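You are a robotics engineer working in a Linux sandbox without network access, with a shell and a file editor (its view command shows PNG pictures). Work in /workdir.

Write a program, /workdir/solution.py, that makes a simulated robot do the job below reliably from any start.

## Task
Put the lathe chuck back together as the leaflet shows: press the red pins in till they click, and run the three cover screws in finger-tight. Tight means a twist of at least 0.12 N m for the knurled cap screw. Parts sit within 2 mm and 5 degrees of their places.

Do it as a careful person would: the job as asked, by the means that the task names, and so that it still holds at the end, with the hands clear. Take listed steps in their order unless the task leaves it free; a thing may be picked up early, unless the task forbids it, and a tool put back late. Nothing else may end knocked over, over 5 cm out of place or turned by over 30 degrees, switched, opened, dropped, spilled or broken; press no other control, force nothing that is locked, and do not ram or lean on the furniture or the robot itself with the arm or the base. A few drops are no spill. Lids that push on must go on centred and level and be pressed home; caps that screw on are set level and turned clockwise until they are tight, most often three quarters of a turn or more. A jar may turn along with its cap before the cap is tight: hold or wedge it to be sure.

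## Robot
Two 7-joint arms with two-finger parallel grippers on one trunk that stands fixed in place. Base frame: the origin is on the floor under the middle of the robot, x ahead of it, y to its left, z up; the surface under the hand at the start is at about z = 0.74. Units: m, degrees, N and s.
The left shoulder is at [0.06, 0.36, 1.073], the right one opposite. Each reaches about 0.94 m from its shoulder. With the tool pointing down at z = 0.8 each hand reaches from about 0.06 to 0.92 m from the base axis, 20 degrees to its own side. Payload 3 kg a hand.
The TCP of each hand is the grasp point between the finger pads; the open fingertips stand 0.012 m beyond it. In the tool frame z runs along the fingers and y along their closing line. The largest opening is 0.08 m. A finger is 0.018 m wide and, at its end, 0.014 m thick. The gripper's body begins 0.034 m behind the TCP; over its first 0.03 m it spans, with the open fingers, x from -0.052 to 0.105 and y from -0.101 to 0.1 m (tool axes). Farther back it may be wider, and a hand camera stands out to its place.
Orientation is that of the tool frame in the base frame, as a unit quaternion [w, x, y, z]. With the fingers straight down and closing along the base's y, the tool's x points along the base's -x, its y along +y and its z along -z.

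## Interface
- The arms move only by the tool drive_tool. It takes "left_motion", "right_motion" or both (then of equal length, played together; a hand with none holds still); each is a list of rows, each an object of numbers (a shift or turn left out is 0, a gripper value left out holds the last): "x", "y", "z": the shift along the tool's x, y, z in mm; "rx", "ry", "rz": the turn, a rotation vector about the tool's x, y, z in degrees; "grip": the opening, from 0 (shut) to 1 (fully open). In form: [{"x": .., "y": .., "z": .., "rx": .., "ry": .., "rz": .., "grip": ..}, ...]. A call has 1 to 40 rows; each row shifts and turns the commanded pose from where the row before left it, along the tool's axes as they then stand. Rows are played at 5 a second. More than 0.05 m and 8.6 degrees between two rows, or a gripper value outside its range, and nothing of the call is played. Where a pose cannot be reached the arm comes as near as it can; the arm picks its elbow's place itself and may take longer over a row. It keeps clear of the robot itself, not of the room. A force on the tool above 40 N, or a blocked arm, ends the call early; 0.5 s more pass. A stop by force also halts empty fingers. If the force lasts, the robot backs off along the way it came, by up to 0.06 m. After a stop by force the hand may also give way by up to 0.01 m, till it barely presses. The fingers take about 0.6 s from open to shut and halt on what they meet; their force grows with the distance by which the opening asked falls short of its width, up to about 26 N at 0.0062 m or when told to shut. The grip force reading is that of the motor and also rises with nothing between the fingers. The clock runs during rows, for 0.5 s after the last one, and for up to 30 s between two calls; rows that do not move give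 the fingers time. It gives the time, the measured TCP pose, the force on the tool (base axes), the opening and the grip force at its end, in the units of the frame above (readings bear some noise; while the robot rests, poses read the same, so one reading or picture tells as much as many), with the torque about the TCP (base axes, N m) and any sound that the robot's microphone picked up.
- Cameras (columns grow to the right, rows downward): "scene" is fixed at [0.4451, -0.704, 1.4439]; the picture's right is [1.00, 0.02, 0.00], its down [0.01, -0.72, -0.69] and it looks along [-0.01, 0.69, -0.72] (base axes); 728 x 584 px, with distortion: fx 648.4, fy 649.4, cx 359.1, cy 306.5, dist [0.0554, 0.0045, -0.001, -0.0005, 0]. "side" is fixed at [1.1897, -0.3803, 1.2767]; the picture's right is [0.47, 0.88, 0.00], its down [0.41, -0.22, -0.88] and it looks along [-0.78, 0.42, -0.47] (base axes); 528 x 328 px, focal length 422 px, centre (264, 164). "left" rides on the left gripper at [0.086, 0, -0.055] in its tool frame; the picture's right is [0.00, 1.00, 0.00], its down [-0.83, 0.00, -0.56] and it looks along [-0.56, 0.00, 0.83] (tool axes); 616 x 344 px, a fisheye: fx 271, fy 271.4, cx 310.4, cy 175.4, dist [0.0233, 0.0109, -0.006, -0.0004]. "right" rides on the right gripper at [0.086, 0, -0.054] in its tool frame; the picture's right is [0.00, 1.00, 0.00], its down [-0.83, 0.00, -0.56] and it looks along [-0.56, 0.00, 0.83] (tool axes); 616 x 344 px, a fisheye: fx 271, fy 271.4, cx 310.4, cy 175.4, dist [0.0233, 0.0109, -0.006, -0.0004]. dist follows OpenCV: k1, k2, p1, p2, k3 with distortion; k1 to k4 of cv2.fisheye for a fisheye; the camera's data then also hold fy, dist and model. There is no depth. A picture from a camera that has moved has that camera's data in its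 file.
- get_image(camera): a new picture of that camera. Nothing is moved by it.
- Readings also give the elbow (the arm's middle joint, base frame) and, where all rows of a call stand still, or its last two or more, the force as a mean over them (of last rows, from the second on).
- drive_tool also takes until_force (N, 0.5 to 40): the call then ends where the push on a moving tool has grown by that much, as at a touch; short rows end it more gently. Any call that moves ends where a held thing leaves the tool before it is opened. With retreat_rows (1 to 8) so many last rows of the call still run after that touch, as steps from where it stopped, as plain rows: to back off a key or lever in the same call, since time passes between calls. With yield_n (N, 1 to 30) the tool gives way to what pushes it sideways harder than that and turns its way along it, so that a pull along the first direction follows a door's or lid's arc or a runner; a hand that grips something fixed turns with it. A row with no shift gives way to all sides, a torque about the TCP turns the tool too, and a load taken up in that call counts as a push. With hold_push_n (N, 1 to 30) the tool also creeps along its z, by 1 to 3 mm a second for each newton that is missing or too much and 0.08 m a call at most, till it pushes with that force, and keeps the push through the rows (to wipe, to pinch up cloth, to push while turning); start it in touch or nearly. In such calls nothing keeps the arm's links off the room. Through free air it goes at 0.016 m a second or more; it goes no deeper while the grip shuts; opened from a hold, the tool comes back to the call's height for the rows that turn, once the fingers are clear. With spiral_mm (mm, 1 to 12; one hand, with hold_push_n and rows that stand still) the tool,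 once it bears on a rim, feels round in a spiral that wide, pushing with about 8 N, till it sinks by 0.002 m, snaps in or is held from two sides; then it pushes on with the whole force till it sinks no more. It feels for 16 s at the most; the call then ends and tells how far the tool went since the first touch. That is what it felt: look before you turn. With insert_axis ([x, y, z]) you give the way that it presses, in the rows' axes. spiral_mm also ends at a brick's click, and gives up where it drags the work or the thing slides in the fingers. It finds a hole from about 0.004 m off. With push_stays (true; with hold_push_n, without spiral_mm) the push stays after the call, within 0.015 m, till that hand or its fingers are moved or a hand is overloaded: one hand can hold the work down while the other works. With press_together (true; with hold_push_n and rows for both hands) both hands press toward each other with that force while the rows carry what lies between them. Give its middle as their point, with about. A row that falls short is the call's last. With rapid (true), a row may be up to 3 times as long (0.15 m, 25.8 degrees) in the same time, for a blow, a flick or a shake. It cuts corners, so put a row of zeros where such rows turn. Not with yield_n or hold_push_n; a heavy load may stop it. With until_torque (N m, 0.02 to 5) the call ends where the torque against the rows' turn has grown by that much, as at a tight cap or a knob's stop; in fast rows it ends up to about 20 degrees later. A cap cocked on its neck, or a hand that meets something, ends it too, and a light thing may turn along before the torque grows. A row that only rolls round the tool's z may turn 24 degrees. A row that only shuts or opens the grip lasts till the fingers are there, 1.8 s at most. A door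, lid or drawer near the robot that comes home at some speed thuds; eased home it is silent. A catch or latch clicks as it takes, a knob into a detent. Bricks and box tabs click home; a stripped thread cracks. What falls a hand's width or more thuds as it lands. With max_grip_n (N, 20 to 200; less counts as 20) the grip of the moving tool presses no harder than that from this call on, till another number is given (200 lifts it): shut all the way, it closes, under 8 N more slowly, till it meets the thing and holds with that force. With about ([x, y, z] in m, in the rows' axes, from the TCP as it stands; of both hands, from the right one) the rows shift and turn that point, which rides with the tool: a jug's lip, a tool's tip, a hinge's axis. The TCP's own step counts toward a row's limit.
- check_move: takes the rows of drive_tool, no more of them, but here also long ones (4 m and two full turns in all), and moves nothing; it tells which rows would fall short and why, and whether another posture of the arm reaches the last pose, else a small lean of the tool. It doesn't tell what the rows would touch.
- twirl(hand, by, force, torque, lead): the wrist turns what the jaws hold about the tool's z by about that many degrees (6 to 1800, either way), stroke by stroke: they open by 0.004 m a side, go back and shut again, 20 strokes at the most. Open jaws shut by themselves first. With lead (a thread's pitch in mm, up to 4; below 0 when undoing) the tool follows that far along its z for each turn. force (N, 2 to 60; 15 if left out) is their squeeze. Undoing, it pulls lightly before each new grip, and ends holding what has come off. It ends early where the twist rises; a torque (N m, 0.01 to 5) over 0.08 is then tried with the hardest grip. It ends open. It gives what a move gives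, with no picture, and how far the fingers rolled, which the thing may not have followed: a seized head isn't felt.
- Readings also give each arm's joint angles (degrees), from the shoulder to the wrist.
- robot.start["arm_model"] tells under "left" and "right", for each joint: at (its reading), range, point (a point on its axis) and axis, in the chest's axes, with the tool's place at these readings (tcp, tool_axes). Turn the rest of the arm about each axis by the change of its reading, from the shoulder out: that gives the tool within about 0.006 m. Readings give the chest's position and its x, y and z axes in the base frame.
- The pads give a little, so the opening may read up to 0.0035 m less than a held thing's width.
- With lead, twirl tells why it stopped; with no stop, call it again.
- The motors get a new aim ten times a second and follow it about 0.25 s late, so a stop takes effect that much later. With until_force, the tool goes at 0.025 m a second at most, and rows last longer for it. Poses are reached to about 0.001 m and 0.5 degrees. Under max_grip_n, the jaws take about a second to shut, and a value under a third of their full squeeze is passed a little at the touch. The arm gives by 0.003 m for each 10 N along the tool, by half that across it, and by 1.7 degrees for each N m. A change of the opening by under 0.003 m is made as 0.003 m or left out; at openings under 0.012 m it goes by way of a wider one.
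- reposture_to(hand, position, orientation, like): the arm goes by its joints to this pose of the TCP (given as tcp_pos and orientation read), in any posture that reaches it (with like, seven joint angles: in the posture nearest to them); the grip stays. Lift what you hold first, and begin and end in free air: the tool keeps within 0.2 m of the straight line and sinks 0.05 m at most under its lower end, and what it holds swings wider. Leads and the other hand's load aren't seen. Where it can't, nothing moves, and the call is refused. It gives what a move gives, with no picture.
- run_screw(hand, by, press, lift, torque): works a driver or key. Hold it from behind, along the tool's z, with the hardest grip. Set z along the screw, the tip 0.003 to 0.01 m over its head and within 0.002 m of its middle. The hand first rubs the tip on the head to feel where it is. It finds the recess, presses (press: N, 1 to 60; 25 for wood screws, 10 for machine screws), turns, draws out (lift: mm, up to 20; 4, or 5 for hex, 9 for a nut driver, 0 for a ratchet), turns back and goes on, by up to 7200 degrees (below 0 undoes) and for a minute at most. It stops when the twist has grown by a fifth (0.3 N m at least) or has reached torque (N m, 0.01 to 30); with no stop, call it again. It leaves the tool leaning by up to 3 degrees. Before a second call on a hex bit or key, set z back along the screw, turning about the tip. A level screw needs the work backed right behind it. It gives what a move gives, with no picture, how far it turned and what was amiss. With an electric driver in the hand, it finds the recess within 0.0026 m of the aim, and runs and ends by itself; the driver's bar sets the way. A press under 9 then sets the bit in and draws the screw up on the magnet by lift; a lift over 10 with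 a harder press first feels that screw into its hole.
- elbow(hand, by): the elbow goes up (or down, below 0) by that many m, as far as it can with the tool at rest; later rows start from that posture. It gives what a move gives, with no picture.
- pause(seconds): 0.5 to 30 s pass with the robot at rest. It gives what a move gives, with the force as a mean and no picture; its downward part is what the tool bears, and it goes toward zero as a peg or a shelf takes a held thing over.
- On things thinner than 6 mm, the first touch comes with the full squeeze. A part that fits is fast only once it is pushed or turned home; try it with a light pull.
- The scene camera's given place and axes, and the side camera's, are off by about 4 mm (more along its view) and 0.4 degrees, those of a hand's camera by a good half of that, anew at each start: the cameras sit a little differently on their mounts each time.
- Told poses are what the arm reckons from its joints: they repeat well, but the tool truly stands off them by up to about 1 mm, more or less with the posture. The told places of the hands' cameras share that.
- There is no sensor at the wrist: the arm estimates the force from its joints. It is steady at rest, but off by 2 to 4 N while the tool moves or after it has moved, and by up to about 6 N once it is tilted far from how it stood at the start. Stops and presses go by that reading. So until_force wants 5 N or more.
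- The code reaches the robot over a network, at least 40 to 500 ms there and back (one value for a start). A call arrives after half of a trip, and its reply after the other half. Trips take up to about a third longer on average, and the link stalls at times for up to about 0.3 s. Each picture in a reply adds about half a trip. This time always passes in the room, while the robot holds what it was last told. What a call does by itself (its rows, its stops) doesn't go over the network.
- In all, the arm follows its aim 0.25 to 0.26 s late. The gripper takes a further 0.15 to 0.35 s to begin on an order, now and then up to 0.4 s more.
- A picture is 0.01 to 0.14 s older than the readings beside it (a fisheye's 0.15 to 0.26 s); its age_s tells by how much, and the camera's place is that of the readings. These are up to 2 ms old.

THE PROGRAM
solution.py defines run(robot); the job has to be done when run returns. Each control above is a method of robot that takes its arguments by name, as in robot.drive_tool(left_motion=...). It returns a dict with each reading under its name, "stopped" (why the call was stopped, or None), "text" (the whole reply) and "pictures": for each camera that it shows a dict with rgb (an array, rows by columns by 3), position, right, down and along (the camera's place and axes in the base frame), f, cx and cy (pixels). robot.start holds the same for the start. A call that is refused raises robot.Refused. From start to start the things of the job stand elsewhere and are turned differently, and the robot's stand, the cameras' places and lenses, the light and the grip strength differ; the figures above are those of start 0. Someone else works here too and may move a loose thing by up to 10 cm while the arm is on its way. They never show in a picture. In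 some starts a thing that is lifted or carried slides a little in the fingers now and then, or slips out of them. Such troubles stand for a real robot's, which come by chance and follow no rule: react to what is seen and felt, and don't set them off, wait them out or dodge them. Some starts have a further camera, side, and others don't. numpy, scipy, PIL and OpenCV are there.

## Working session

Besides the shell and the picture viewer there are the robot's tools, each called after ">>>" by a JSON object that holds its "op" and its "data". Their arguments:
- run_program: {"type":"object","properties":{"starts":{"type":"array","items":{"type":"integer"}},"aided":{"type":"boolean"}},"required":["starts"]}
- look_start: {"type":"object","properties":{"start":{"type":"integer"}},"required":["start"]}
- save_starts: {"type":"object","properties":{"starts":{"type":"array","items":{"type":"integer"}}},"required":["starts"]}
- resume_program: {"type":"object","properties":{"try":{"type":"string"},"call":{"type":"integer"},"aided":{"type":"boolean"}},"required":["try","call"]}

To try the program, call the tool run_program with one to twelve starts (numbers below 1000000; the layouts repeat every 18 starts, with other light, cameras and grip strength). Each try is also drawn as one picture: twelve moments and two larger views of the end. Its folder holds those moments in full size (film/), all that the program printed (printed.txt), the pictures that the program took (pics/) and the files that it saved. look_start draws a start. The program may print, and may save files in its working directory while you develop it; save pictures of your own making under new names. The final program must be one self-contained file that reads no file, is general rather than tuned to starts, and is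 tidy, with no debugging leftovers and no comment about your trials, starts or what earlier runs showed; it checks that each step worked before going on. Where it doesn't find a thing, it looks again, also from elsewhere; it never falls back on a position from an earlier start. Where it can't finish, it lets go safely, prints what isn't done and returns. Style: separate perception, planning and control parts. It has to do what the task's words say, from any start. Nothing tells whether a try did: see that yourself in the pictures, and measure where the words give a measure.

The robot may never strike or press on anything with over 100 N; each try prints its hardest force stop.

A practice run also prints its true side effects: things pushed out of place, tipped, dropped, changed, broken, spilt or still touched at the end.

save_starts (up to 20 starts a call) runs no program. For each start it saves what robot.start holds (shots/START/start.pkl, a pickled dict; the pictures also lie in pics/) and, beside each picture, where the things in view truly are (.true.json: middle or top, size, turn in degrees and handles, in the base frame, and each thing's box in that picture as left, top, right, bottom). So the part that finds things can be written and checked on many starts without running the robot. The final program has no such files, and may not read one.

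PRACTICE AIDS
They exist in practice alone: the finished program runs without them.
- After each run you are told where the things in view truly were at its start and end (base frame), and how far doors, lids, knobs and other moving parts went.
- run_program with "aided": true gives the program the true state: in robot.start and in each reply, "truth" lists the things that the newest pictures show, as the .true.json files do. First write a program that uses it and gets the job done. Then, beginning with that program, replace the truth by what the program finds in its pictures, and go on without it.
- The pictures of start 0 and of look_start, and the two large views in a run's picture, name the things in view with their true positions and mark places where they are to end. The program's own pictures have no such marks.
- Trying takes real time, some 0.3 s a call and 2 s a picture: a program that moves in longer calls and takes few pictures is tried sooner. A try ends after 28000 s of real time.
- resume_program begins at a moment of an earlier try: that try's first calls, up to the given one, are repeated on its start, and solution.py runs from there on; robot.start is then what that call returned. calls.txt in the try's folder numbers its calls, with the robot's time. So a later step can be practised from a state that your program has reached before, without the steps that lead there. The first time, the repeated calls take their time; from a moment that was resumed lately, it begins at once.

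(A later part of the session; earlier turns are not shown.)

>>> {"op": "run_program", "data": {"starts": [1,2,3,4,5,6,7,8,9,11,16,17]}}

```text
start 1: the program ran to its end; ended at 725 s after 361 calls; force stops 10, the hardest at 48 N; side effects: none; picture: runs/020_start1/film.png
truly, at the start (base frame, m): scroll gear middle [0.424, 0.202, 0.752], turned -180.0 degrees; thrust ring middle [0.67, 0.181, 0.744], turned -40.0 degrees; back cover middle [0.513, 0.383, 0.75], turned 122.0 degrees; pinion middle [0.557, -0.105, 0.761], turned -78.0 degrees; pinion middle [0.57, -0.168, 0.761], turned -78.0 degrees; pinion middle [0.584, -0.232, 0.761], turned -78.0 degrees; retaining pin middle [0.491, -0.222, 0.746], turned -30.0 degrees; knurled cap screw middle [0.703, 0.092, 0.748], turned 94.0 degrees; retaining pin middle [0.431, 0.07, 0.746], turned -166.0 degrees; knurled cap screw middle [0.405, -0.085, 0.748], turned 84.0 degrees; retaining pin middle [0.394, 0.012, 0.746], turned -167.0 degrees; knurled cap screw middle [0.391, -0.202, 0.748], turned -59.0 degrees; parts block middle [0.613, -0.159, 0.749], turned -78.0 degrees; leaflet middle [0.872, 0.158, 0.873], turned -103.0 degrees
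truly, at the end (base frame, m): scroll gear middle [0.57, 0.1, 0.786], turned -118.0 degrees; thrust ring middle [0.57, 0.1, 0.802], turned 140.0 degrees; back cover middle [0.513, 0.383, 0.75], turned 122.0 degrees; pinion middle [0.545, 0.143, 0.794], turned -150.0 degrees; pinion middle [0.619, 0.1, 0.794], turned -90.0 degrees; pinion middle [0.545, 0.057, 0.794], turned -30.0 degrees; retaining pin middle [0.491, -0.222, 0.746], turned -30.0 degrees; knurled cap screw middle [0.703, 0.092, 0.748], turned 94.0 degrees; retaining pin middle [0.543, 0.152, 0.815], turned 95.0 degrees; knurled cap screw middle [0.405, -0.085, 0.748], turned 84.0 degrees; retaining pin middle [0.394, 0.012, 0.746], turned -167.0 degrees; knurled cap screw middle [0.391, -0.202, 0.748], turned -59.0 degrees
Setback with the pinion: it stuck 2.2 mm short of its place.
Setback with the pinion: it is not where it was seen.
Setback with the red pin: it stands 2.7 mm proud.
Setback with the red pin: it stands 2.4 mm proud.
Setback with the red pin: it stands 2.3 mm proud.
Setback with the red pin: it stands 2.7 mm proud.
Setback with the red pin: it stands 2.6 mm proud.
Setback with the red pin: it stands 2.8 mm proud.
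Not done: the red pin at 0 degrees round the chuck.
Not done: the red pin at 120 degrees round the chuck.
Not done: the red pin at 240 degrees round the chuck.
Not done: the cover at 60 degrees round the chuck.
Not done: the screw at 60 degrees round the chuck.
Not done: the screw at 180 degrees round the chuck.
Not done: the screw at 300 degrees round the chuck.
cpu 73 calls 361 pics 48

start 2: the program ran to its end; ended at 680 s after 277 calls; force stops 0; side effects: none; picture: runs/020_start2/film.png
truly, at the start (base frame, m): scroll gear middle [0.607, 0.175, 0.752], turned -33.0 degrees; thrust ring middle [0.468, 0.189, 0.744], turned -67.0 degrees; back cover middle [0.508, 0.328, 0.75], turned 92.0 degrees; pinion middle [0.542, -0.162, 0.761], turned -86.0 degrees; pinion middle [0.546, -0.227, 0.761], turned -86.0 degrees; pinion middle [0.551, -0.292, 0.761], turned -86.0 degrees; retaining pin middle [0.378, 0.043, 0.746], turned -8.0 degrees; knurled cap screw middle [0.334, 0.118, 0.748], turned 76.0 degrees; retaining pin middle [0.366, -0.103, 0.746], turned -86.0 degrees; knurled cap screw middle [0.361, -0.012, 0.748], turned -131.0 degrees; retaining pin middle [0.357, -0.298, 0.746], turned -129.0 degrees; knurled cap screw middle [0.421, -0.198, 0.748], turned -36.0 degrees; leaflet middle [0.808, 0.155, 0.873], turned -86.0 degrees; parts block middle [0.59, -0.224, 0.749], turned -86.0 degrees
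truly, at the end (base frame, m): scroll gear middle [0.52, 0.05, 0.786], turned 149.0 degrees; thrust ring middle [0.52, 0.05, 0.802], turned -127.0 degrees; back cover middle [0.508, 0.328, 0.75], turned 92.0 degrees; pinion middle [0.569, 0.05, 0.794], turned 90.0 degrees; pinion middle [0.495, 0.093, 0.794], turned -150.0 degrees; pinion middle [0.452, -0.154, 0.763], turned 127.0 degrees; retaining pin middle [0.378, 0.043, 0.746], turned -8.0 degrees; knurled cap screw middle [0.334, 0.118, 0.748], turned 76.0 degrees; retaining pin middle [0.366, -0.103, 0.746], turned -86.0 degrees; knurled cap screw middle [0.361, -0.012, 0.748], turned -131.0 degrees; retaining pin middle [0.357, -0.298, 0.746], turned -129.0 degrees; knurled cap screw middle [0.421, -0.198, 0.748], turned -36.0 degrees; parts block middle [0.59, -0.224, 0.749], turned -86.0 degrees
truly, parts that move: spray bottle trigger turns from 0 (shut) to 20 (open) degrees: -0 at the start, -0 to -0 on the way, -0 at the end
Setback with the pinion: it stuck 2.1 mm short of its place.
Setback with the pinion: it is not where it was seen.
Setback with the pinion: it is not where it was seen.
Setback with the pinion: it is not where it was seen.
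Setback with the pinion: it is not where it was seen.
Setback with the pinion: it is not where it was seen.
Not done: the pinion at 240 degrees round the chuck.
Not done: the red pin at 0 degrees round the chuck.
Not done: the red pin at 120 degrees round the chuck.
Not done: the red pin at 240 degrees round the chuck.
Not done: the cover at 60 degrees round the chuck.
Not done: the screw at 60 degrees round the chuck.
Not done: the screw at 180 degrees round the chuck.
Not done: the screw at 300 degrees round the chuck.
cpu 157 calls 277 pics 82

start 3: the program ran to its end; ended at 666 s after 369 calls; force stops 5, the hardest at 43 N; side effects: none; picture: runs/020_start3/film.png
truly, at the start (base frame, m): scroll gear middle [0.558, 0.192, 0.752], turned 62.0 degrees; thrust ring middle [0.303, 0.059, 0.744], turned -169.0 degrees; back cover middle [0.433, 0.389, 0.75], turned -172.0 degrees; pinion middle [0.45, -0.155, 0.761], turned -90.0 degrees; pinion middle [0.45, -0.22, 0.761], turned -90.0 degrees; pinion middle [0.45, -0.285, 0.761], turned -90.0 degrees; retaining pin middle [0.343, -0.259, 0.746], turned -94.0 degrees; knurled cap screw middle [0.467, -0.366, 0.748], turned -84.0 degrees; retaining pin middle [0.587, -0.07, 0.746], turned 143.0 degrees; knurled cap screw middle [0.326, -0.085, 0.748], turned -101.0 degrees; retaining pin middle [0.312, -0.15, 0.746], turned -56.0 degrees; knurled cap screw middle [0.62, 0.03, 0.748], turned -130.0 degrees; leaflet middle [0.767, 0.131, 0.873], turned -92.0 degrees; parts block middle [0.494, -0.22, 0.749], turned -90.0 degrees; lid middle [1.035, -0.26, 1.065], turned 90.0 degrees
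truly, at the end (base frame, m): scroll gear middle [0.47, 0.05, 0.786], turned -148.0 degrees; thrust ring middle [0.47, 0.05, 0.802], turned -108.0 degrees; back cover middle [0.433, 0.389, 0.75], turned -172.0 degrees; pinion middle [0.519, 0.05, 0.794], turned 90.0 degrees; pinion middle [0.445, 0.093, 0.794], turned -150.0 degrees; pinion middle [0.408, -0.07, 0.749], turned -21.0 degrees; retaining pin middle [0.343, -0.259, 0.746], turned -94.0 degrees; knurled cap screw middle [0.467, -0.366, 0.748], turned -84.0 degrees; retaining pin middle [0.53, 0.05, 0.81], turned -40.0 degrees; knurled cap screw middle [0.326, -0.085, 0.748], turned -101.0 degrees; retaining pin middle [0.44, 0.105, 0.815], turned 178.0 degrees; knurled cap screw middle [0.62, 0.03, 0.748], turned -130.0 degrees; parts block middle [0.494, -0.22, 0.749], turned -90.0 degrees
Setback with the red pin: it stands 2.6 mm proud.
Setback with the red pin: it stands 2.7 mm proud.
Setback with the red pin: it stands 2.8 mm proud.
Setback with the red pin: it stands 2.7 mm proud.
Setback with the red pin: it stands 2.7 mm proud.
Setback with the red pin: it stands 2.6 mm proud.
Not done: the red pin at 120 degrees round the chuck.
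Not done: the red pin at 240 degrees round the chuck.
Not done: the cover at 60 degrees round the chuck.
Not done: the screw at 60 degrees round the chuck.
Not done: the screw at 180 degrees round the chuck.
Not done: the screw at 300 degrees round the chuck.
cpu 67 calls 369 pics 43

start 4: the program ran to its end; ended at 1012 s after 491 calls; force stops 1, the hardest at 41 N; side effects: none; picture: runs/020_start4/film.png
truly, at the start (base frame, m): scroll gear middle [0.475, 0.141, 0.752], turned -11.0 degrees; thrust ring middle [0.39, -0.046, 0.744], turned -42.0 degrees; back cover middle [0.701, 0.335, 0.75], turned -33.0 degrees; pinion middle [0.52, -0.19, 0.761], turned -91.0 degrees; pinion middle [0.519, -0.255, 0.761], turned -91.0 degrees; pinion middle [0.518, -0.32, 0.761], turned -91.0 degrees; retaining pin middle [0.68, -0.283, 0.746], turned -80.0 degrees; knurled cap screw middle [0.382, -0.191, 0.748], turned 141.0 degrees; retaining pin middle [0.469, -0.087, 0.746], turned 176.0 degrees; knurled cap screw middle [0.776, -0.301, 0.748], turned -125.0 degrees; retaining pin middle [0.503, -0.402, 0.746], turned -103.0 degrees; knurled cap screw middle [0.723, -0.382, 0.748], turned -119.0 degrees; parts block middle [0.563, -0.256, 0.749], turned -91.0 degrees; leaflet middle [0.836, -0.014, 0.873], turned -92.0 degrees
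truly, at the end (base frame, m): scroll gear middle [0.57, 0.0, 0.786], turned 113.0 degrees; thrust ring middle [0.57, 0.0, 0.802], turned -99.0 degrees; back cover middle [0.701, 0.335, 0.75], turned -33.0 degrees; pinion middle [0.619, 0.0, 0.794], turned 90.0 degrees; pinion middle [0.545, 0.043, 0.794], turned -150.0 degrees; pinion middle [0.546, -0.042, 0.794], turned -30.0 degrees; retaining pin middle [0.538, 0.054, 0.815], turned -128.0 degrees; knurled cap screw middle [0.382, -0.191, 0.748], turned 141.0 degrees; retaining pin middle [0.631, 0.003, 0.815], turned 163.0 degrees; knurled cap screw middle [0.776, -0.301, 0.748], turned -125.0 degrees; retaining pin middle [0.503, -0.402, 0.746], turned -103.0 degrees; knurled cap screw middle [0.723, -0.382, 0.748], turned -119.0 degrees; parts block middle [0.563, -0.256, 0.749], turned -91.0 degrees
Setback with the scroll gear: it has been moved.
Setback with the red pin: it stands 1.7 mm proud.
Setback with the red pin: it stands 2.2 mm proud.
Setback with the red pin: it stands 2.1 mm proud.
Setback with the red pin: it stands 2.3 mm proud.
Setback with the red pin: it stands 1.9 mm proud.
Setback with the red pin: it stands 3.2 mm proud.
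Setback with the red pin: it stands 3.0 mm proud.
Setback with the red pin: it stands 2.5 mm proud.
Setback with the red pin: it stands 3.0 mm proud.
Setback with the red pin: it stands 2.6 mm proud.
Setback with the red pin: it stands 3.0 mm proud.
Not done: the red pin at 120 degrees round the chuck.
Not done: the red pin at 240 degrees round the chuck.
Not done: the cover at 60 degrees round the chuck.
Not done: the screw at 60 degrees round the chuck.
Not done: the screw at 180 degrees round the chuck.
Not done: the screw at 300 degrees round the chuck.
cpu 74 calls 491 pics 47

start 5: the program ran to its end; ended at 902 s after 382 calls; force stops 0; side effects: none; picture: runs/020_start5/film.png
truly, at the start (base frame, m): scroll gear middle [0.325, 0.02, 0.752], turned -155.0 degrees; thrust ring middle [0.442, 0.186, 0.744], turned -177.0 degrees; back cover middle [0.476, 0.33, 0.75], turned -179.0 degrees; pinion middle [0.427, -0.3, 0.761], turned -85.0 degrees; pinion middle [0.432, -0.365, 0.761], turned -85.0 degrees; pinion middle [0.438, -0.429, 0.761], turned -85.0 degrees; retaining pin middle [0.551, -0.171, 0.746], turned -47.0 degrees; knurled cap screw middle [0.313, -0.33, 0.748], turned -13.0 degrees; retaining pin middle [0.307, -0.119, 0.746], turned -26.0 degrees; knurled cap screw middle [0.589, -0.398, 0.747], turned 28.0 degrees; retaining pin middle [0.353, -0.13, 0.746], turned 165.0 degrees; knurled cap screw middle [0.675, -0.242, 0.748], turned 79.0 degrees; parts block middle [0.476, -0.361, 0.749], turned -85.0 degrees; leaflet middle [0.707, 0.027, 0.873], turned -82.0 degrees
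truly, at the end (base frame, m): scroll gear middle [0.47, -0.05, 0.786], turned -67.0 degrees; thrust ring middle [0.47, -0.05, 0.802], turned -145.0 degrees; back cover middle [0.476, 0.33, 0.75], turned -179.0 degrees; pinion middle [0.446, -0.007, 0.794], turned -149.0 degrees; pinion middle [0.365, -0.217, 0.763], turned 86.0 degrees; pinion middle [0.446, -0.092, 0.794], turned 150.0 degrees; retaining pin middle [0.551, -0.171, 0.746], turned -47.0 degrees; knurled cap screw middle [0.313, -0.33, 0.748], turned -13.0 degrees; retaining pin middle [0.307, -0.119, 0.746], turned -26.0 degrees; knurled cap screw middle [0.589, -0.398, 0.747], turned 28.0 degrees; retaining pin middle [0.353, -0.13, 0.746], turned 165.0 degrees; knurled cap screw middle [0.675, -0.242, 0.748], turned 79.0 degrees; parts block middle [0.476, -0.361, 0.749], turned -85.0 degrees
truly, parts that move: spray bottle trigger turns from 0 (shut) to 20 (open) degrees: -0 at the start, -0 to -0 on the way, -0 at the end
Setback with the thrust ring: it has been moved.
Setback with the pinion: it stuck 2.6 mm short of its place.
Setback with the pinion: it stuck 4.0 mm short of its place.
Setback with the pinion: it has been moved.
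Setback with the pinion: it is not where it was seen.
Setback with the pinion: no hand can get at the pinion.
Setback with the pinion: no hand can get at the pinion.
Setback with the pinion: it is not where it was seen.
Setback with the pinion: a move of the left hand was stopped: stopped (left hand): the arm was blocked; the commanded pose is now the measured one.
Not done: the pinion at 240 degrees round the chuck.
Not done: the red pin at 0 degrees round the chuck.
Not done: the red pin at 120 degrees round the chuck.
Not done: the red pin at 240 degrees round the chuck.
Not done: the cover at 60 degrees round the chuck.
Not done: the screw at 60 degrees round the chuck.
Not done: the screw at 180 degrees round the chuck.
Not done: the screw at 300 degrees round the chuck.
cpu 190 calls 382 pics 106

start 6: the program ran to its end; ended at 1031 s after 446 calls; force stops 2, the hardest at 43 N; side effects: none; picture: runs/020_start6/film.png
truly, at the start (base frame, m): scroll gear middle [0.678, 0.209, 0.752], turned 56.0 degrees; thrust ring middle [0.487, 0.232, 0.744], turned -150.0 degrees; back cover middle [0.663, 0.407, 0.75], turned 126.0 degrees; pinion middle [0.618, -0.155, 0.761], turned -92.0 degrees; pinion middle [0.616, -0.22, 0.761], turned -92.0 degrees; pinion middle [0.614, -0.285, 0.761], turned -92.0 degrees; retaining pin middle [0.457, 0.046, 0.746], turned -95.0 degrees; knurled cap screw middle [0.741, 0.016, 0.748], turned -176.0 degrees; retaining pin middle [0.521, -0.179, 0.746], turned 140.0 degrees; knurled cap screw middle [0.878, -0.325, 0.748], turned 141.0 degrees; retaining pin middle [0.771, -0.073, 0.746], turned -10.0 degrees; knurled cap screw middle [0.7, -0.079, 0.748], turned 57.0 degrees; parts block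 middle [0.66, -0.222, 0.749], turned -92.0 degrees; leaflet middle [0.906, -0.01, 0.873], turned -88.0 degrees
truly, at the end (base frame, m): scroll gear middle [0.62, 0.05, 0.786], turned 4.0 degrees; thrust ring middle [0.62, 0.05, 0.802], turned 179.0 degrees; back cover middle [0.663, 0.407, 0.75], turned 126.0 degrees; pinion middle [0.669, 0.05, 0.794], turned 90.0 degrees; pinion middle [0.483, -0.115, 0.749], turned -1.0 degrees; pinion middle [0.596, 0.093, 0.794], turned -150.0 degrees; retaining pin middle [0.68, 0.05, 0.81], turned -82.0 degrees; knurled cap screw middle [0.741, 0.016, 0.748], turned -176.0 degrees; retaining pin middle [0.586, 0.105, 0.816], turned -120.0 degrees; knurled cap screw middle [0.878, -0.325, 0.748], turned 141.0 degrees; retaining pin middle [0.547, -0.235, 0.746], turned -112.0 degrees; knurled cap screw middle [0.7, -0.079, 0.748], turned 57.0 degrees
Setback with the pinion: the pinion slipped out of the fingers.
Setback with the red pin: the red pin slipped out of the fingers.
Setback with the red pin: the red pin slipped out of the fingers.
Setback with the red pin: it stands 2.1 mm proud.
Setback with the red pin: it stands 1.7 mm proud.
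Setback with the red pin: it stands 1.9 mm proud.
Setback with the red pin: it stands 1.9 mm proud.
Setback with the red pin: it stands 1.9 mm proud.
Not done: the red pin at 120 degrees round the chuck.
Not done: the red pin at 240 degrees round the chuck.
Not done: the cover at 60 degrees round the chuck.
Not done: the screw at 60 degrees round the chuck.
Not done: the screw at 180 degrees round the chuck.
Not done: the screw at 300 degrees round the chuck.
cpu 112 calls 446 pics 64

start 7: the program ran to its end; ended at 1219 s after 623 calls; force stops 2, the hardest at 40 N; side effects: none; picture: runs/020_start7/film.png
truly, at the start (base frame, m): scroll gear middle [0.568, 0.301, 0.752], turned -74.0 degrees; thrust ring middle [0.347, 0.107, 0.744], turned -62.0 degrees; back cover middle [0.371, 0.348, 0.75], turned -1.0 degrees; pinion middle [0.41, -0.178, 0.761], turned -88.0 degrees; pinion middle [0.412, -0.243, 0.761], turned -88.0 degrees; pinion middle [0.415, -0.308, 0.761], turned -88.0 degrees; retaining pin middle [0.428, -0.073, 0.756], turned -101.0 degrees; knurled cap screw middle [0.584, -0.09, 0.748], turned 49.0 degrees; retaining pin middle [0.476, 0.135, 0.746], turned 0.0 degrees; knurled cap screw middle [0.384, -0.09, 0.748], turned 41.0 degrees; retaining pin middle [0.609, 0.053, 0.746], turned -157.0 degrees; knurled cap screw middle [0.578, -0.14, 0.748], turned -51.0 degrees; parts block middle [0.456, -0.241, 0.749], turned -88.0 degrees; leaflet middle [0.759, 0.119, 0.873], turned -95.0 degrees; lid middle [1.035, -0.31, 1.065], turned 90.0 degrees; cutting fluid bottle middle [1.035, -0.31, 0.961], turned 90.0 degrees
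truly, at the end (base frame, m): scroll gear middle [0.47, 0.0, 0.786], turned -136.0 degrees; thrust ring middle [0.47, 0.0, 0.802], turned -122.0 degrees; back cover middle [0.371, 0.348, 0.75], turned -1.0 degrees; pinion middle [0.445, 0.043, 0.794], turned -150.0 degrees; pinion middle [0.445, -0.043, 0.794], turned -29.0 degrees; pinion middle [0.519, 0.0, 0.794], turned 90.0 degrees; retaining pin middle [0.529, 0.002, 0.815], turned -157.0 degrees; knurled cap screw middle [0.584, -0.09, 0.748], turned 49.0 degrees; retaining pin middle [0.442, 0.05, 0.815], turned -117.0 degrees; knurled cap screw middle [0.384, -0.09, 0.748], turned 41.0 degrees; retaining pin middle [0.442, -0.051, 0.815], turned 119.0 degrees; knurled cap screw middle [0.578, -0.14, 0.748], turned -51.0 degrees; parts block middle [0.456, -0.241, 0.749], turned -88.0 degrees
Setback with the red pin: the other hand did not get hold of it.
Setback with the red pin: it stands 1.6 mm proud.
Setback with the red pin: it stands 1.8 mm proud.
Setback with the red pin: it stands 1.9 mm proud.
Setback with the red pin: it stands 2.0 mm proud.
Setback with the red pin: it stands 1.9 mm proud.
Setback with the red pin: it stands 2.3 mm proud.
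Setback with the red pin: it stands 2.2 mm proud.
Setback with the red pin: it stands 2.0 mm proud.
Setback with the red pin: it stands 2.0 mm proud.
Setback with the red pin: it stands 1.8 mm proud.
Setback with the red pin: it stands 1.7 mm proud.
Not done: the red pin at 240 degrees round the chuck.
Not done: the cover at 60 degrees round the chuck.
Not done: the screw at 60 degrees round the chuck.
Not done: the screw at 180 degrees round the chuck.
Not done: the screw at 300 degrees round the chuck.
cpu 101 calls 623 pics 66

start 8: the program ran to its end; ended at 616 s after 283 calls; force stops 0; side effects: none; picture: runs/020_start8/film.png
truly, at the start (base frame, m): scroll gear middle [0.487, 0.28, 0.752], turned 111.0 degrees; thrust ring middle [0.293, 0.288, 0.744], turned -18.0 degrees; back cover middle [0.396, 0.47, 0.75], turned -69.0 degrees; pinion middle [0.42, -0.122, 0.761], turned -90.0 degrees; pinion middle [0.421, -0.187, 0.761], turned -90.0 degrees; pinion middle [0.421, -0.252, 0.761], turned -90.0 degrees; retaining pin middle [0.327, 0.023, 0.746], turned -71.0 degrees; knurled cap screw middle [0.593, -0.115, 0.748], turned -149.0 degrees; retaining pin middle [0.584, -0.071, 0.746], turned 150.0 degrees; knurled cap screw middle [0.47, -0.033, 0.748], turned -127.0 degrees; retaining pin middle [0.333, 0.116, 0.746], turned -140.0 degrees; knurled cap screw middle [0.618, -0.194, 0.748], turned 91.0 degrees; parts block middle [0.464, -0.187, 0.749], turned -90.0 degrees; leaflet middle [0.767, 0.171, 0.873], turned -89.0 degrees; lid middle [1.035, -0.21, 1.065], turned 90.0 degrees; cutting fluid bottle middle [1.035, -0.21, 0.961], turned 90.0 degrees
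truly, at the end (base frame, m): scroll gear middle [0.47, 0.1, 0.786], turned 112.0 degrees; thrust ring middle [0.47, 0.1, 0.802], turned -21.0 degrees; back cover middle [0.396, 0.47, 0.75], turned -69.0 degrees; pinion middle [0.519, 0.1, 0.794], turned 90.0 degrees; pinion middle [0.445, 0.142, 0.794], turned -150.0 degrees; pinion middle [0.588, -0.257, 0.763], turned 89.0 degrees; retaining pin middle [0.327, 0.023, 0.746], turned -71.0 degrees; knurled cap screw middle [0.593, -0.115, 0.748], turned -149.0 degrees; retaining pin middle [0.584, -0.071, 0.746], turned 150.0 degrees; knurled cap screw middle [0.47, -0.033, 0.748], turned -127.0 degrees; retaining pin middle [0.333, 0.116, 0.746], turned -140.0 degrees; knurled cap screw middle [0.618, -0.194, 0.748], turned 91.0 degrees; parts block middle [0.464, -0.187, 0.749], turned -90.0 degrees
truly, parts that move: spray bottle trigger turns from 0 (shut) to 20 (open) degrees: -0 at the start, -0 to -0 on the way, -0 at the end
Setback with the pinion: it stuck 2.9 mm short of its place.
Setback with the pinion: it is not where it was seen.
Setback with the pinion: it is not where it was seen.
Setback with the pinion: it is not where it was seen.
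Setback with the pinion: it is not where it was seen.
Setback with the pinion: it has been moved.
Not done: the pinion at 240 degrees round the chuck.
Not done: the red pin at 0 degrees round the chuck.
Not done: the red pin at 120 degrees round the chuck.
Not done: the red pin at 240 degrees round the chuck.
Not done: the cover at 60 degrees round the chuck.
Not done: the screw at 60 degrees round the chuck.
Not done: the screw at 180 degrees round the chuck.
Not done: the screw at 300 degrees round the chuck.
cpu 148 calls 283 pics 83

start 9: the program ran to its end; ended at 736 s after 393 calls; force stops 7, the hardest at 43 N; side effects: none; picture: runs/020_start9/film.png
truly, at the start (base frame, m): scroll gear middle [0.505, 0.285, 0.752], turned 5.0 degrees; thrust ring middle [0.371, 0.107, 0.744], turned -154.0 degrees; back cover middle [0.513, 0.478, 0.75], turned -128.0 degrees; pinion middle [0.436, -0.087, 0.761], turned -102.0 degrees; pinion middle [0.422, -0.151, 0.761], turned -102.0 degrees; pinion middle [0.409, -0.214, 0.761], turned -102.0 degrees; retaining pin middle [0.639, 0.129, 0.746], turned -59.0 degrees; knurled cap screw middle [0.741, -0.158, 0.748], turned -25.0 degrees; retaining pin middle [0.398, 0.037, 0.746], turned -154.0 degrees; knurled cap screw middle [0.397, -0.032, 0.751], turned 134.0 degrees; retaining pin middle [0.798, -0.153, 0.746], turned 82.0 degrees; knurled cap screw middle [0.476, -0.051, 0.752], turned 0.0 degrees; leaflet middle [0.786, 0.207, 0.873], turned -90.0 degrees; parts block middle [0.465, -0.16, 0.749], turned -102.0 degrees
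truly, at the end (base frame, m): scroll gear middle [0.52, 0.1, 0.786], turned 7.0 degrees; thrust ring middle [0.52, 0.1, 0.802], turned -157.0 degrees; back cover middle [0.513, 0.478, 0.75], turned -128.0 degrees; pinion middle [0.495, 0.143, 0.794], turned -151.0 degrees; pinion middle [0.495, 0.058, 0.794], turned -30.0 degrees; pinion middle [0.569, 0.1, 0.794], turned 90.0 degrees; retaining pin middle [0.492, 0.153, 0.815], turned 111.0 degrees; knurled cap screw middle [0.741, -0.158, 0.748], turned -25.0 degrees; retaining pin middle [0.488, 0.05, 0.815], turned -135.0 degrees; knurled cap screw middle [0.397, -0.032, 0.751], turned 134.0 degrees; retaining pin middle [0.798, -0.153, 0.746], turned 82.0 degrees; knurled cap screw middle [0.476, -0.051, 0.752], turned 0.0 degrees; parts block middle [0.465, -0.16, 0.749], turned -102.0 degrees
Setback with the red pin: it stands 2.4 mm proud.
Setback with the red pin: it stands 2.7 mm proud.
Setback with the red pin: it stands 2.5 mm proud.
Setback with the red pin: it stands 2.6 mm proud.
Setback with the red pin: it stands 2.6 mm proud.
Setback with the red pin: it stands 2.6 mm proud.
Not done: the red pin at 120 degrees round the chuck.
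Not done: the red pin at 240 degrees round the chuck.
Not done: the cover at 60 degrees round the chuck.
Not done: the screw at 60 degrees round the chuck.
Not done: the screw at 180 degrees round the chuck.
Not done: the screw at 300 degrees round the chuck.
cpu 77 calls 393 pics 45

start 11: the program ran to its end; ended at 1438 s after 736 calls; force stops 0; side effects: none; picture: runs/020_start11/film.png
truly, at the start (base frame, m): scroll gear middle [0.439, 0.219, 0.752], turned 175.0 degrees; thrust ring middle [0.611, 0.138, 0.744], turned 11.0 degrees; back cover middle [0.546, 0.434, 0.75], turned 170.0 degrees; pinion middle [0.446, -0.172, 0.761], turned -90.0 degrees; pinion middle [0.446, -0.237, 0.761], turned -90.0 degrees; pinion middle [0.445, -0.302, 0.761], turned -90.0 degrees; retaining pin middle [0.64, -0.131, 0.746], turned -104.0 degrees; knurled cap screw middle [0.37, -0.067, 0.748], turned 21.0 degrees; retaining pin middle [0.474, -0.343, 0.756], turned -129.0 degrees; knurled cap screw middle [0.681, -0.199, 0.748], turned -174.0 degrees; retaining pin middle [0.339, -0.18, 0.746], turned 157.0 degrees; knurled cap screw middle [0.504, -0.421, 0.748], turned -177.0 degrees; parts block middle [0.489, -0.237, 0.749], turned -90.0 degrees; leaflet middle [0.782, 0.117, 0.873], turned -97.0 degrees
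truly, at the end (base frame, m): scroll gear middle [0.47, 0.05, 0.786], turned -35.0 degrees; thrust ring middle [0.47, 0.05, 0.802], turned -79.0 degrees; back cover middle [0.474, 0.043, 0.817], turned 30.0 degrees; pinion middle [0.445, 0.093, 0.794], turned -150.0 degrees; pinion middle [0.405, -0.074, 0.749], turned -28.0 degrees; pinion middle [0.519, 0.05, 0.794], turned 91.0 degrees; retaining pin middle [0.44, 0.102, 0.81], turned -95.0 degrees; knurled cap screw middle [0.41, 0.05, 0.814], turned 11.0 degrees; retaining pin middle [0.53, 0.05, 0.81], turned -85.0 degrees; knurled cap screw middle [0.5, -0.002, 0.813], turned -71.0 degrees; retaining pin middle [0.44, -0.002, 0.81], turned -89.0 degrees; knurled cap screw middle [0.5, 0.102, 0.813], turned -59.0 degrees; parts block middle [0.489, -0.235, 0.749], turned -91.0 degrees
truly, parts that move: spray bottle trigger turns from 0 (shut) to 20 (open) degrees: -0 at the start, -0 to -0 on the way, -0 at the end
Setback with the red pin: the fingers met something on the way down.
Setback with the screw: the other hand did not get hold of it.
Setback with the screw: the other hand did not get hold of it.
Setback with the screw: the other hand did not get hold of it.
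The chuck is together: the pins are pressed home and the screws are tight.
cpu 162 calls 736 pics 118
 662.6 NOTE cover [-0.01  0.18 -0.09 -0.09 -0.03 -0.32]
 849.5 NOTE screw height 0.52 0.7
1000.0 NOTE screw height 0.31 -0.3
1432.5 NOTE screw height 0.21 -0.3

start 16: the program ran to its end; ended at 783 s after 319 calls; force stops 0; side effects: none; picture: runs/020_start16/film.png
truly, at the start (base frame, m): scroll gear middle [0.374, 0.214, 0.752], turned 164.0 degrees; thrust ring middle [0.44, 0.075, 0.744], turned 129.0 degrees; back cover middle [0.539, 0.408, 0.75], turned 23.0 degrees; pinion middle [0.503, -0.294, 0.761], turned -88.0 degrees; pinion middle [0.505, -0.359, 0.761], turned -88.0 degrees; pinion middle [0.507, -0.424, 0.761], turned -88.0 degrees; retaining pin middle [0.599, -0.062, 0.756], turned -70.0 degrees; knurled cap screw middle [0.75, -0.371, 0.748], turned -104.0 degrees; retaining pin middle [0.513, -0.468, 0.751], turned -129.0 degrees; knurled cap screw middle [0.647, -0.179, 0.748], turned 47.0 degrees; retaining pin middle [0.361, -0.279, 0.746], turned -71.0 degrees; knurled cap screw middle [0.341, -0.344, 0.748], turned 5.0 degrees; parts block middle [0.549, -0.358, 0.749], turned -88.0 degrees; leaflet middle [0.821, -0.074, 0.873], turned -94.0 degrees
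truly, at the end (base frame, m): scroll gear middle [0.52, -0.05, 0.786], turned -36.0 degrees; thrust ring middle [0.52, -0.05, 0.802], turned -51.0 degrees; back cover middle [0.539, 0.408, 0.75], turned 23.0 degrees; pinion middle [0.423, -0.225, 0.81], turned 146.0 degrees; pinion middle [0.496, -0.008, 0.794], turned -150.0 degrees; pinion middle [0.424, -0.224, 0.763], turned 85.0 degrees; retaining pin middle [0.599, -0.119, 0.746], turned -70.0 degrees; knurled cap screw middle [0.75, -0.371, 0.748], turned -104.0 degrees; retaining pin middle [0.513, -0.468, 0.751], turned -129.0 degrees; knurled cap screw middle [0.647, -0.179, 0.748], turned 47.0 degrees; retaining pin middle [0.361, -0.279, 0.746], turned -71.0 degrees; knurled cap screw middle [0.341, -0.344, 0.748], turned 5.0 degrees; parts block middle [0.549, -0.358, 0.749], turned -89.0 degrees
Setback with the pinion: it stuck 4.2 mm short of its place.
Setback with the pinion: it stuck 4.9 mm short of its place.
Setback with the pinion: it is not where it was seen.
Setback with the pinion: it is not where it was seen.
Setback with the pinion: it is not where it was seen.
Setback with the pinion: it has been moved.
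Not done: the pinion at 240 degrees round the chuck.
Not done: the red pin at 0 degrees round the chuck.
Not done: the red pin at 120 degrees round the chuck.
Not done: the red pin at 240 degrees round the chuck.
Not done: the cover at 60 degrees round the chuck.
Not done: the screw at 60 degrees round the chuck.
Not done: the screw at 180 degrees round the chuck.
Not done: the screw at 300 degrees round the chuck.
cpu 161 calls 319 pics 87

start 17: the program ran to its end; ended at 1399 s after 721 calls; force stops 1, the hardest at 40 N; side effects: none; picture: runs/020_start17/film.png
truly, at the start (base frame, m): scroll gear middle [0.475, 0.179, 0.752], turned 161.0 degrees; thrust ring middle [0.343, 0.122, 0.744], turned 105.0 degrees; back cover middle [0.489, 0.4, 0.75], turned -12.0 degrees; pinion middle [0.487, -0.141, 0.761], turned -98.0 degrees; pinion middle [0.478, -0.205, 0.761], turned -98.0 degrees; pinion middle [0.469, -0.27, 0.761], turned -98.0 degrees; retaining pin middle [0.488, -0.366, 0.746], turned -54.0 degrees; knurled cap screw middle [0.337, -0.004, 0.748], turned -72.0 degrees; retaining pin middle [0.385, -0.169, 0.746], turned -177.0 degrees; knurled cap screw middle [0.424, -0.469, 0.748], turned -165.0 degrees; retaining pin middle [0.308, -0.256, 0.746], turned -99.0 degrees; knurled cap screw middle [0.535, -0.375, 0.748], turned -58.0 degrees; leaflet middle [0.756, -0.036, 0.873], turned -97.0 degrees; parts block middle [0.521, -0.211, 0.749], turned -98.0 degrees
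truly, at the end (base frame, m): scroll gear middle [0.47, 0.0, 0.786], turned -145.0 degrees; thrust ring middle [0.47, 0.0, 0.802], turned 72.0 degrees; back cover middle [0.462, 0.0, 0.817], turned -90.0 degrees; pinion middle [0.446, -0.042, 0.794], turned -30.0 degrees; pinion middle [0.519, 0.0, 0.794], turned 90.0 degrees; pinion middle [0.445, 0.043, 0.794], turned -150.0 degrees; retaining pin middle [0.437, -0.052, 0.815], turned 92.0 degrees; knurled cap screw middle [0.5, 0.052, 0.813], turned -64.0 degrees; retaining pin middle [0.53, 0.0, 0.81], turned 63.0 degrees; knurled cap screw middle [0.5, -0.052, 0.813], turned 104.0 degrees; retaining pin middle [0.44, 0.052, 0.81], turned -142.0 degrees; knurled cap screw middle [0.41, 0.0, 0.813], turned 100.0 degrees; parts block middle [0.521, -0.211, 0.749], turned -98.0 degrees
Setback with the thrust ring: it has been moved.
Setback with the pinion: it stuck 9.0 mm short of its place.
Setback with the red pin: it stands 2.3 mm proud.
Setback with the red pin: it stands 1.6 mm proud.
Setback with the screw: there is no clear way for the left hand.
Setback with the screw: it is tight with its head 1.9 mm up.
The chuck is together: the pins are pressed home and the screws are tight.
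cpu 142 calls 721 pics 99
 850.0 NOTE cover [-0.15 -0.15 -0.05  0.23  0.32 -0.38]
1021.3 NOTE screw height -0.23 -0.3
1228.0 NOTE screw height -0.64 -0.3
1347.0 NOTE screw height 1.87 2.7
1393.7 NOTE screw height -0.33 2.7
```

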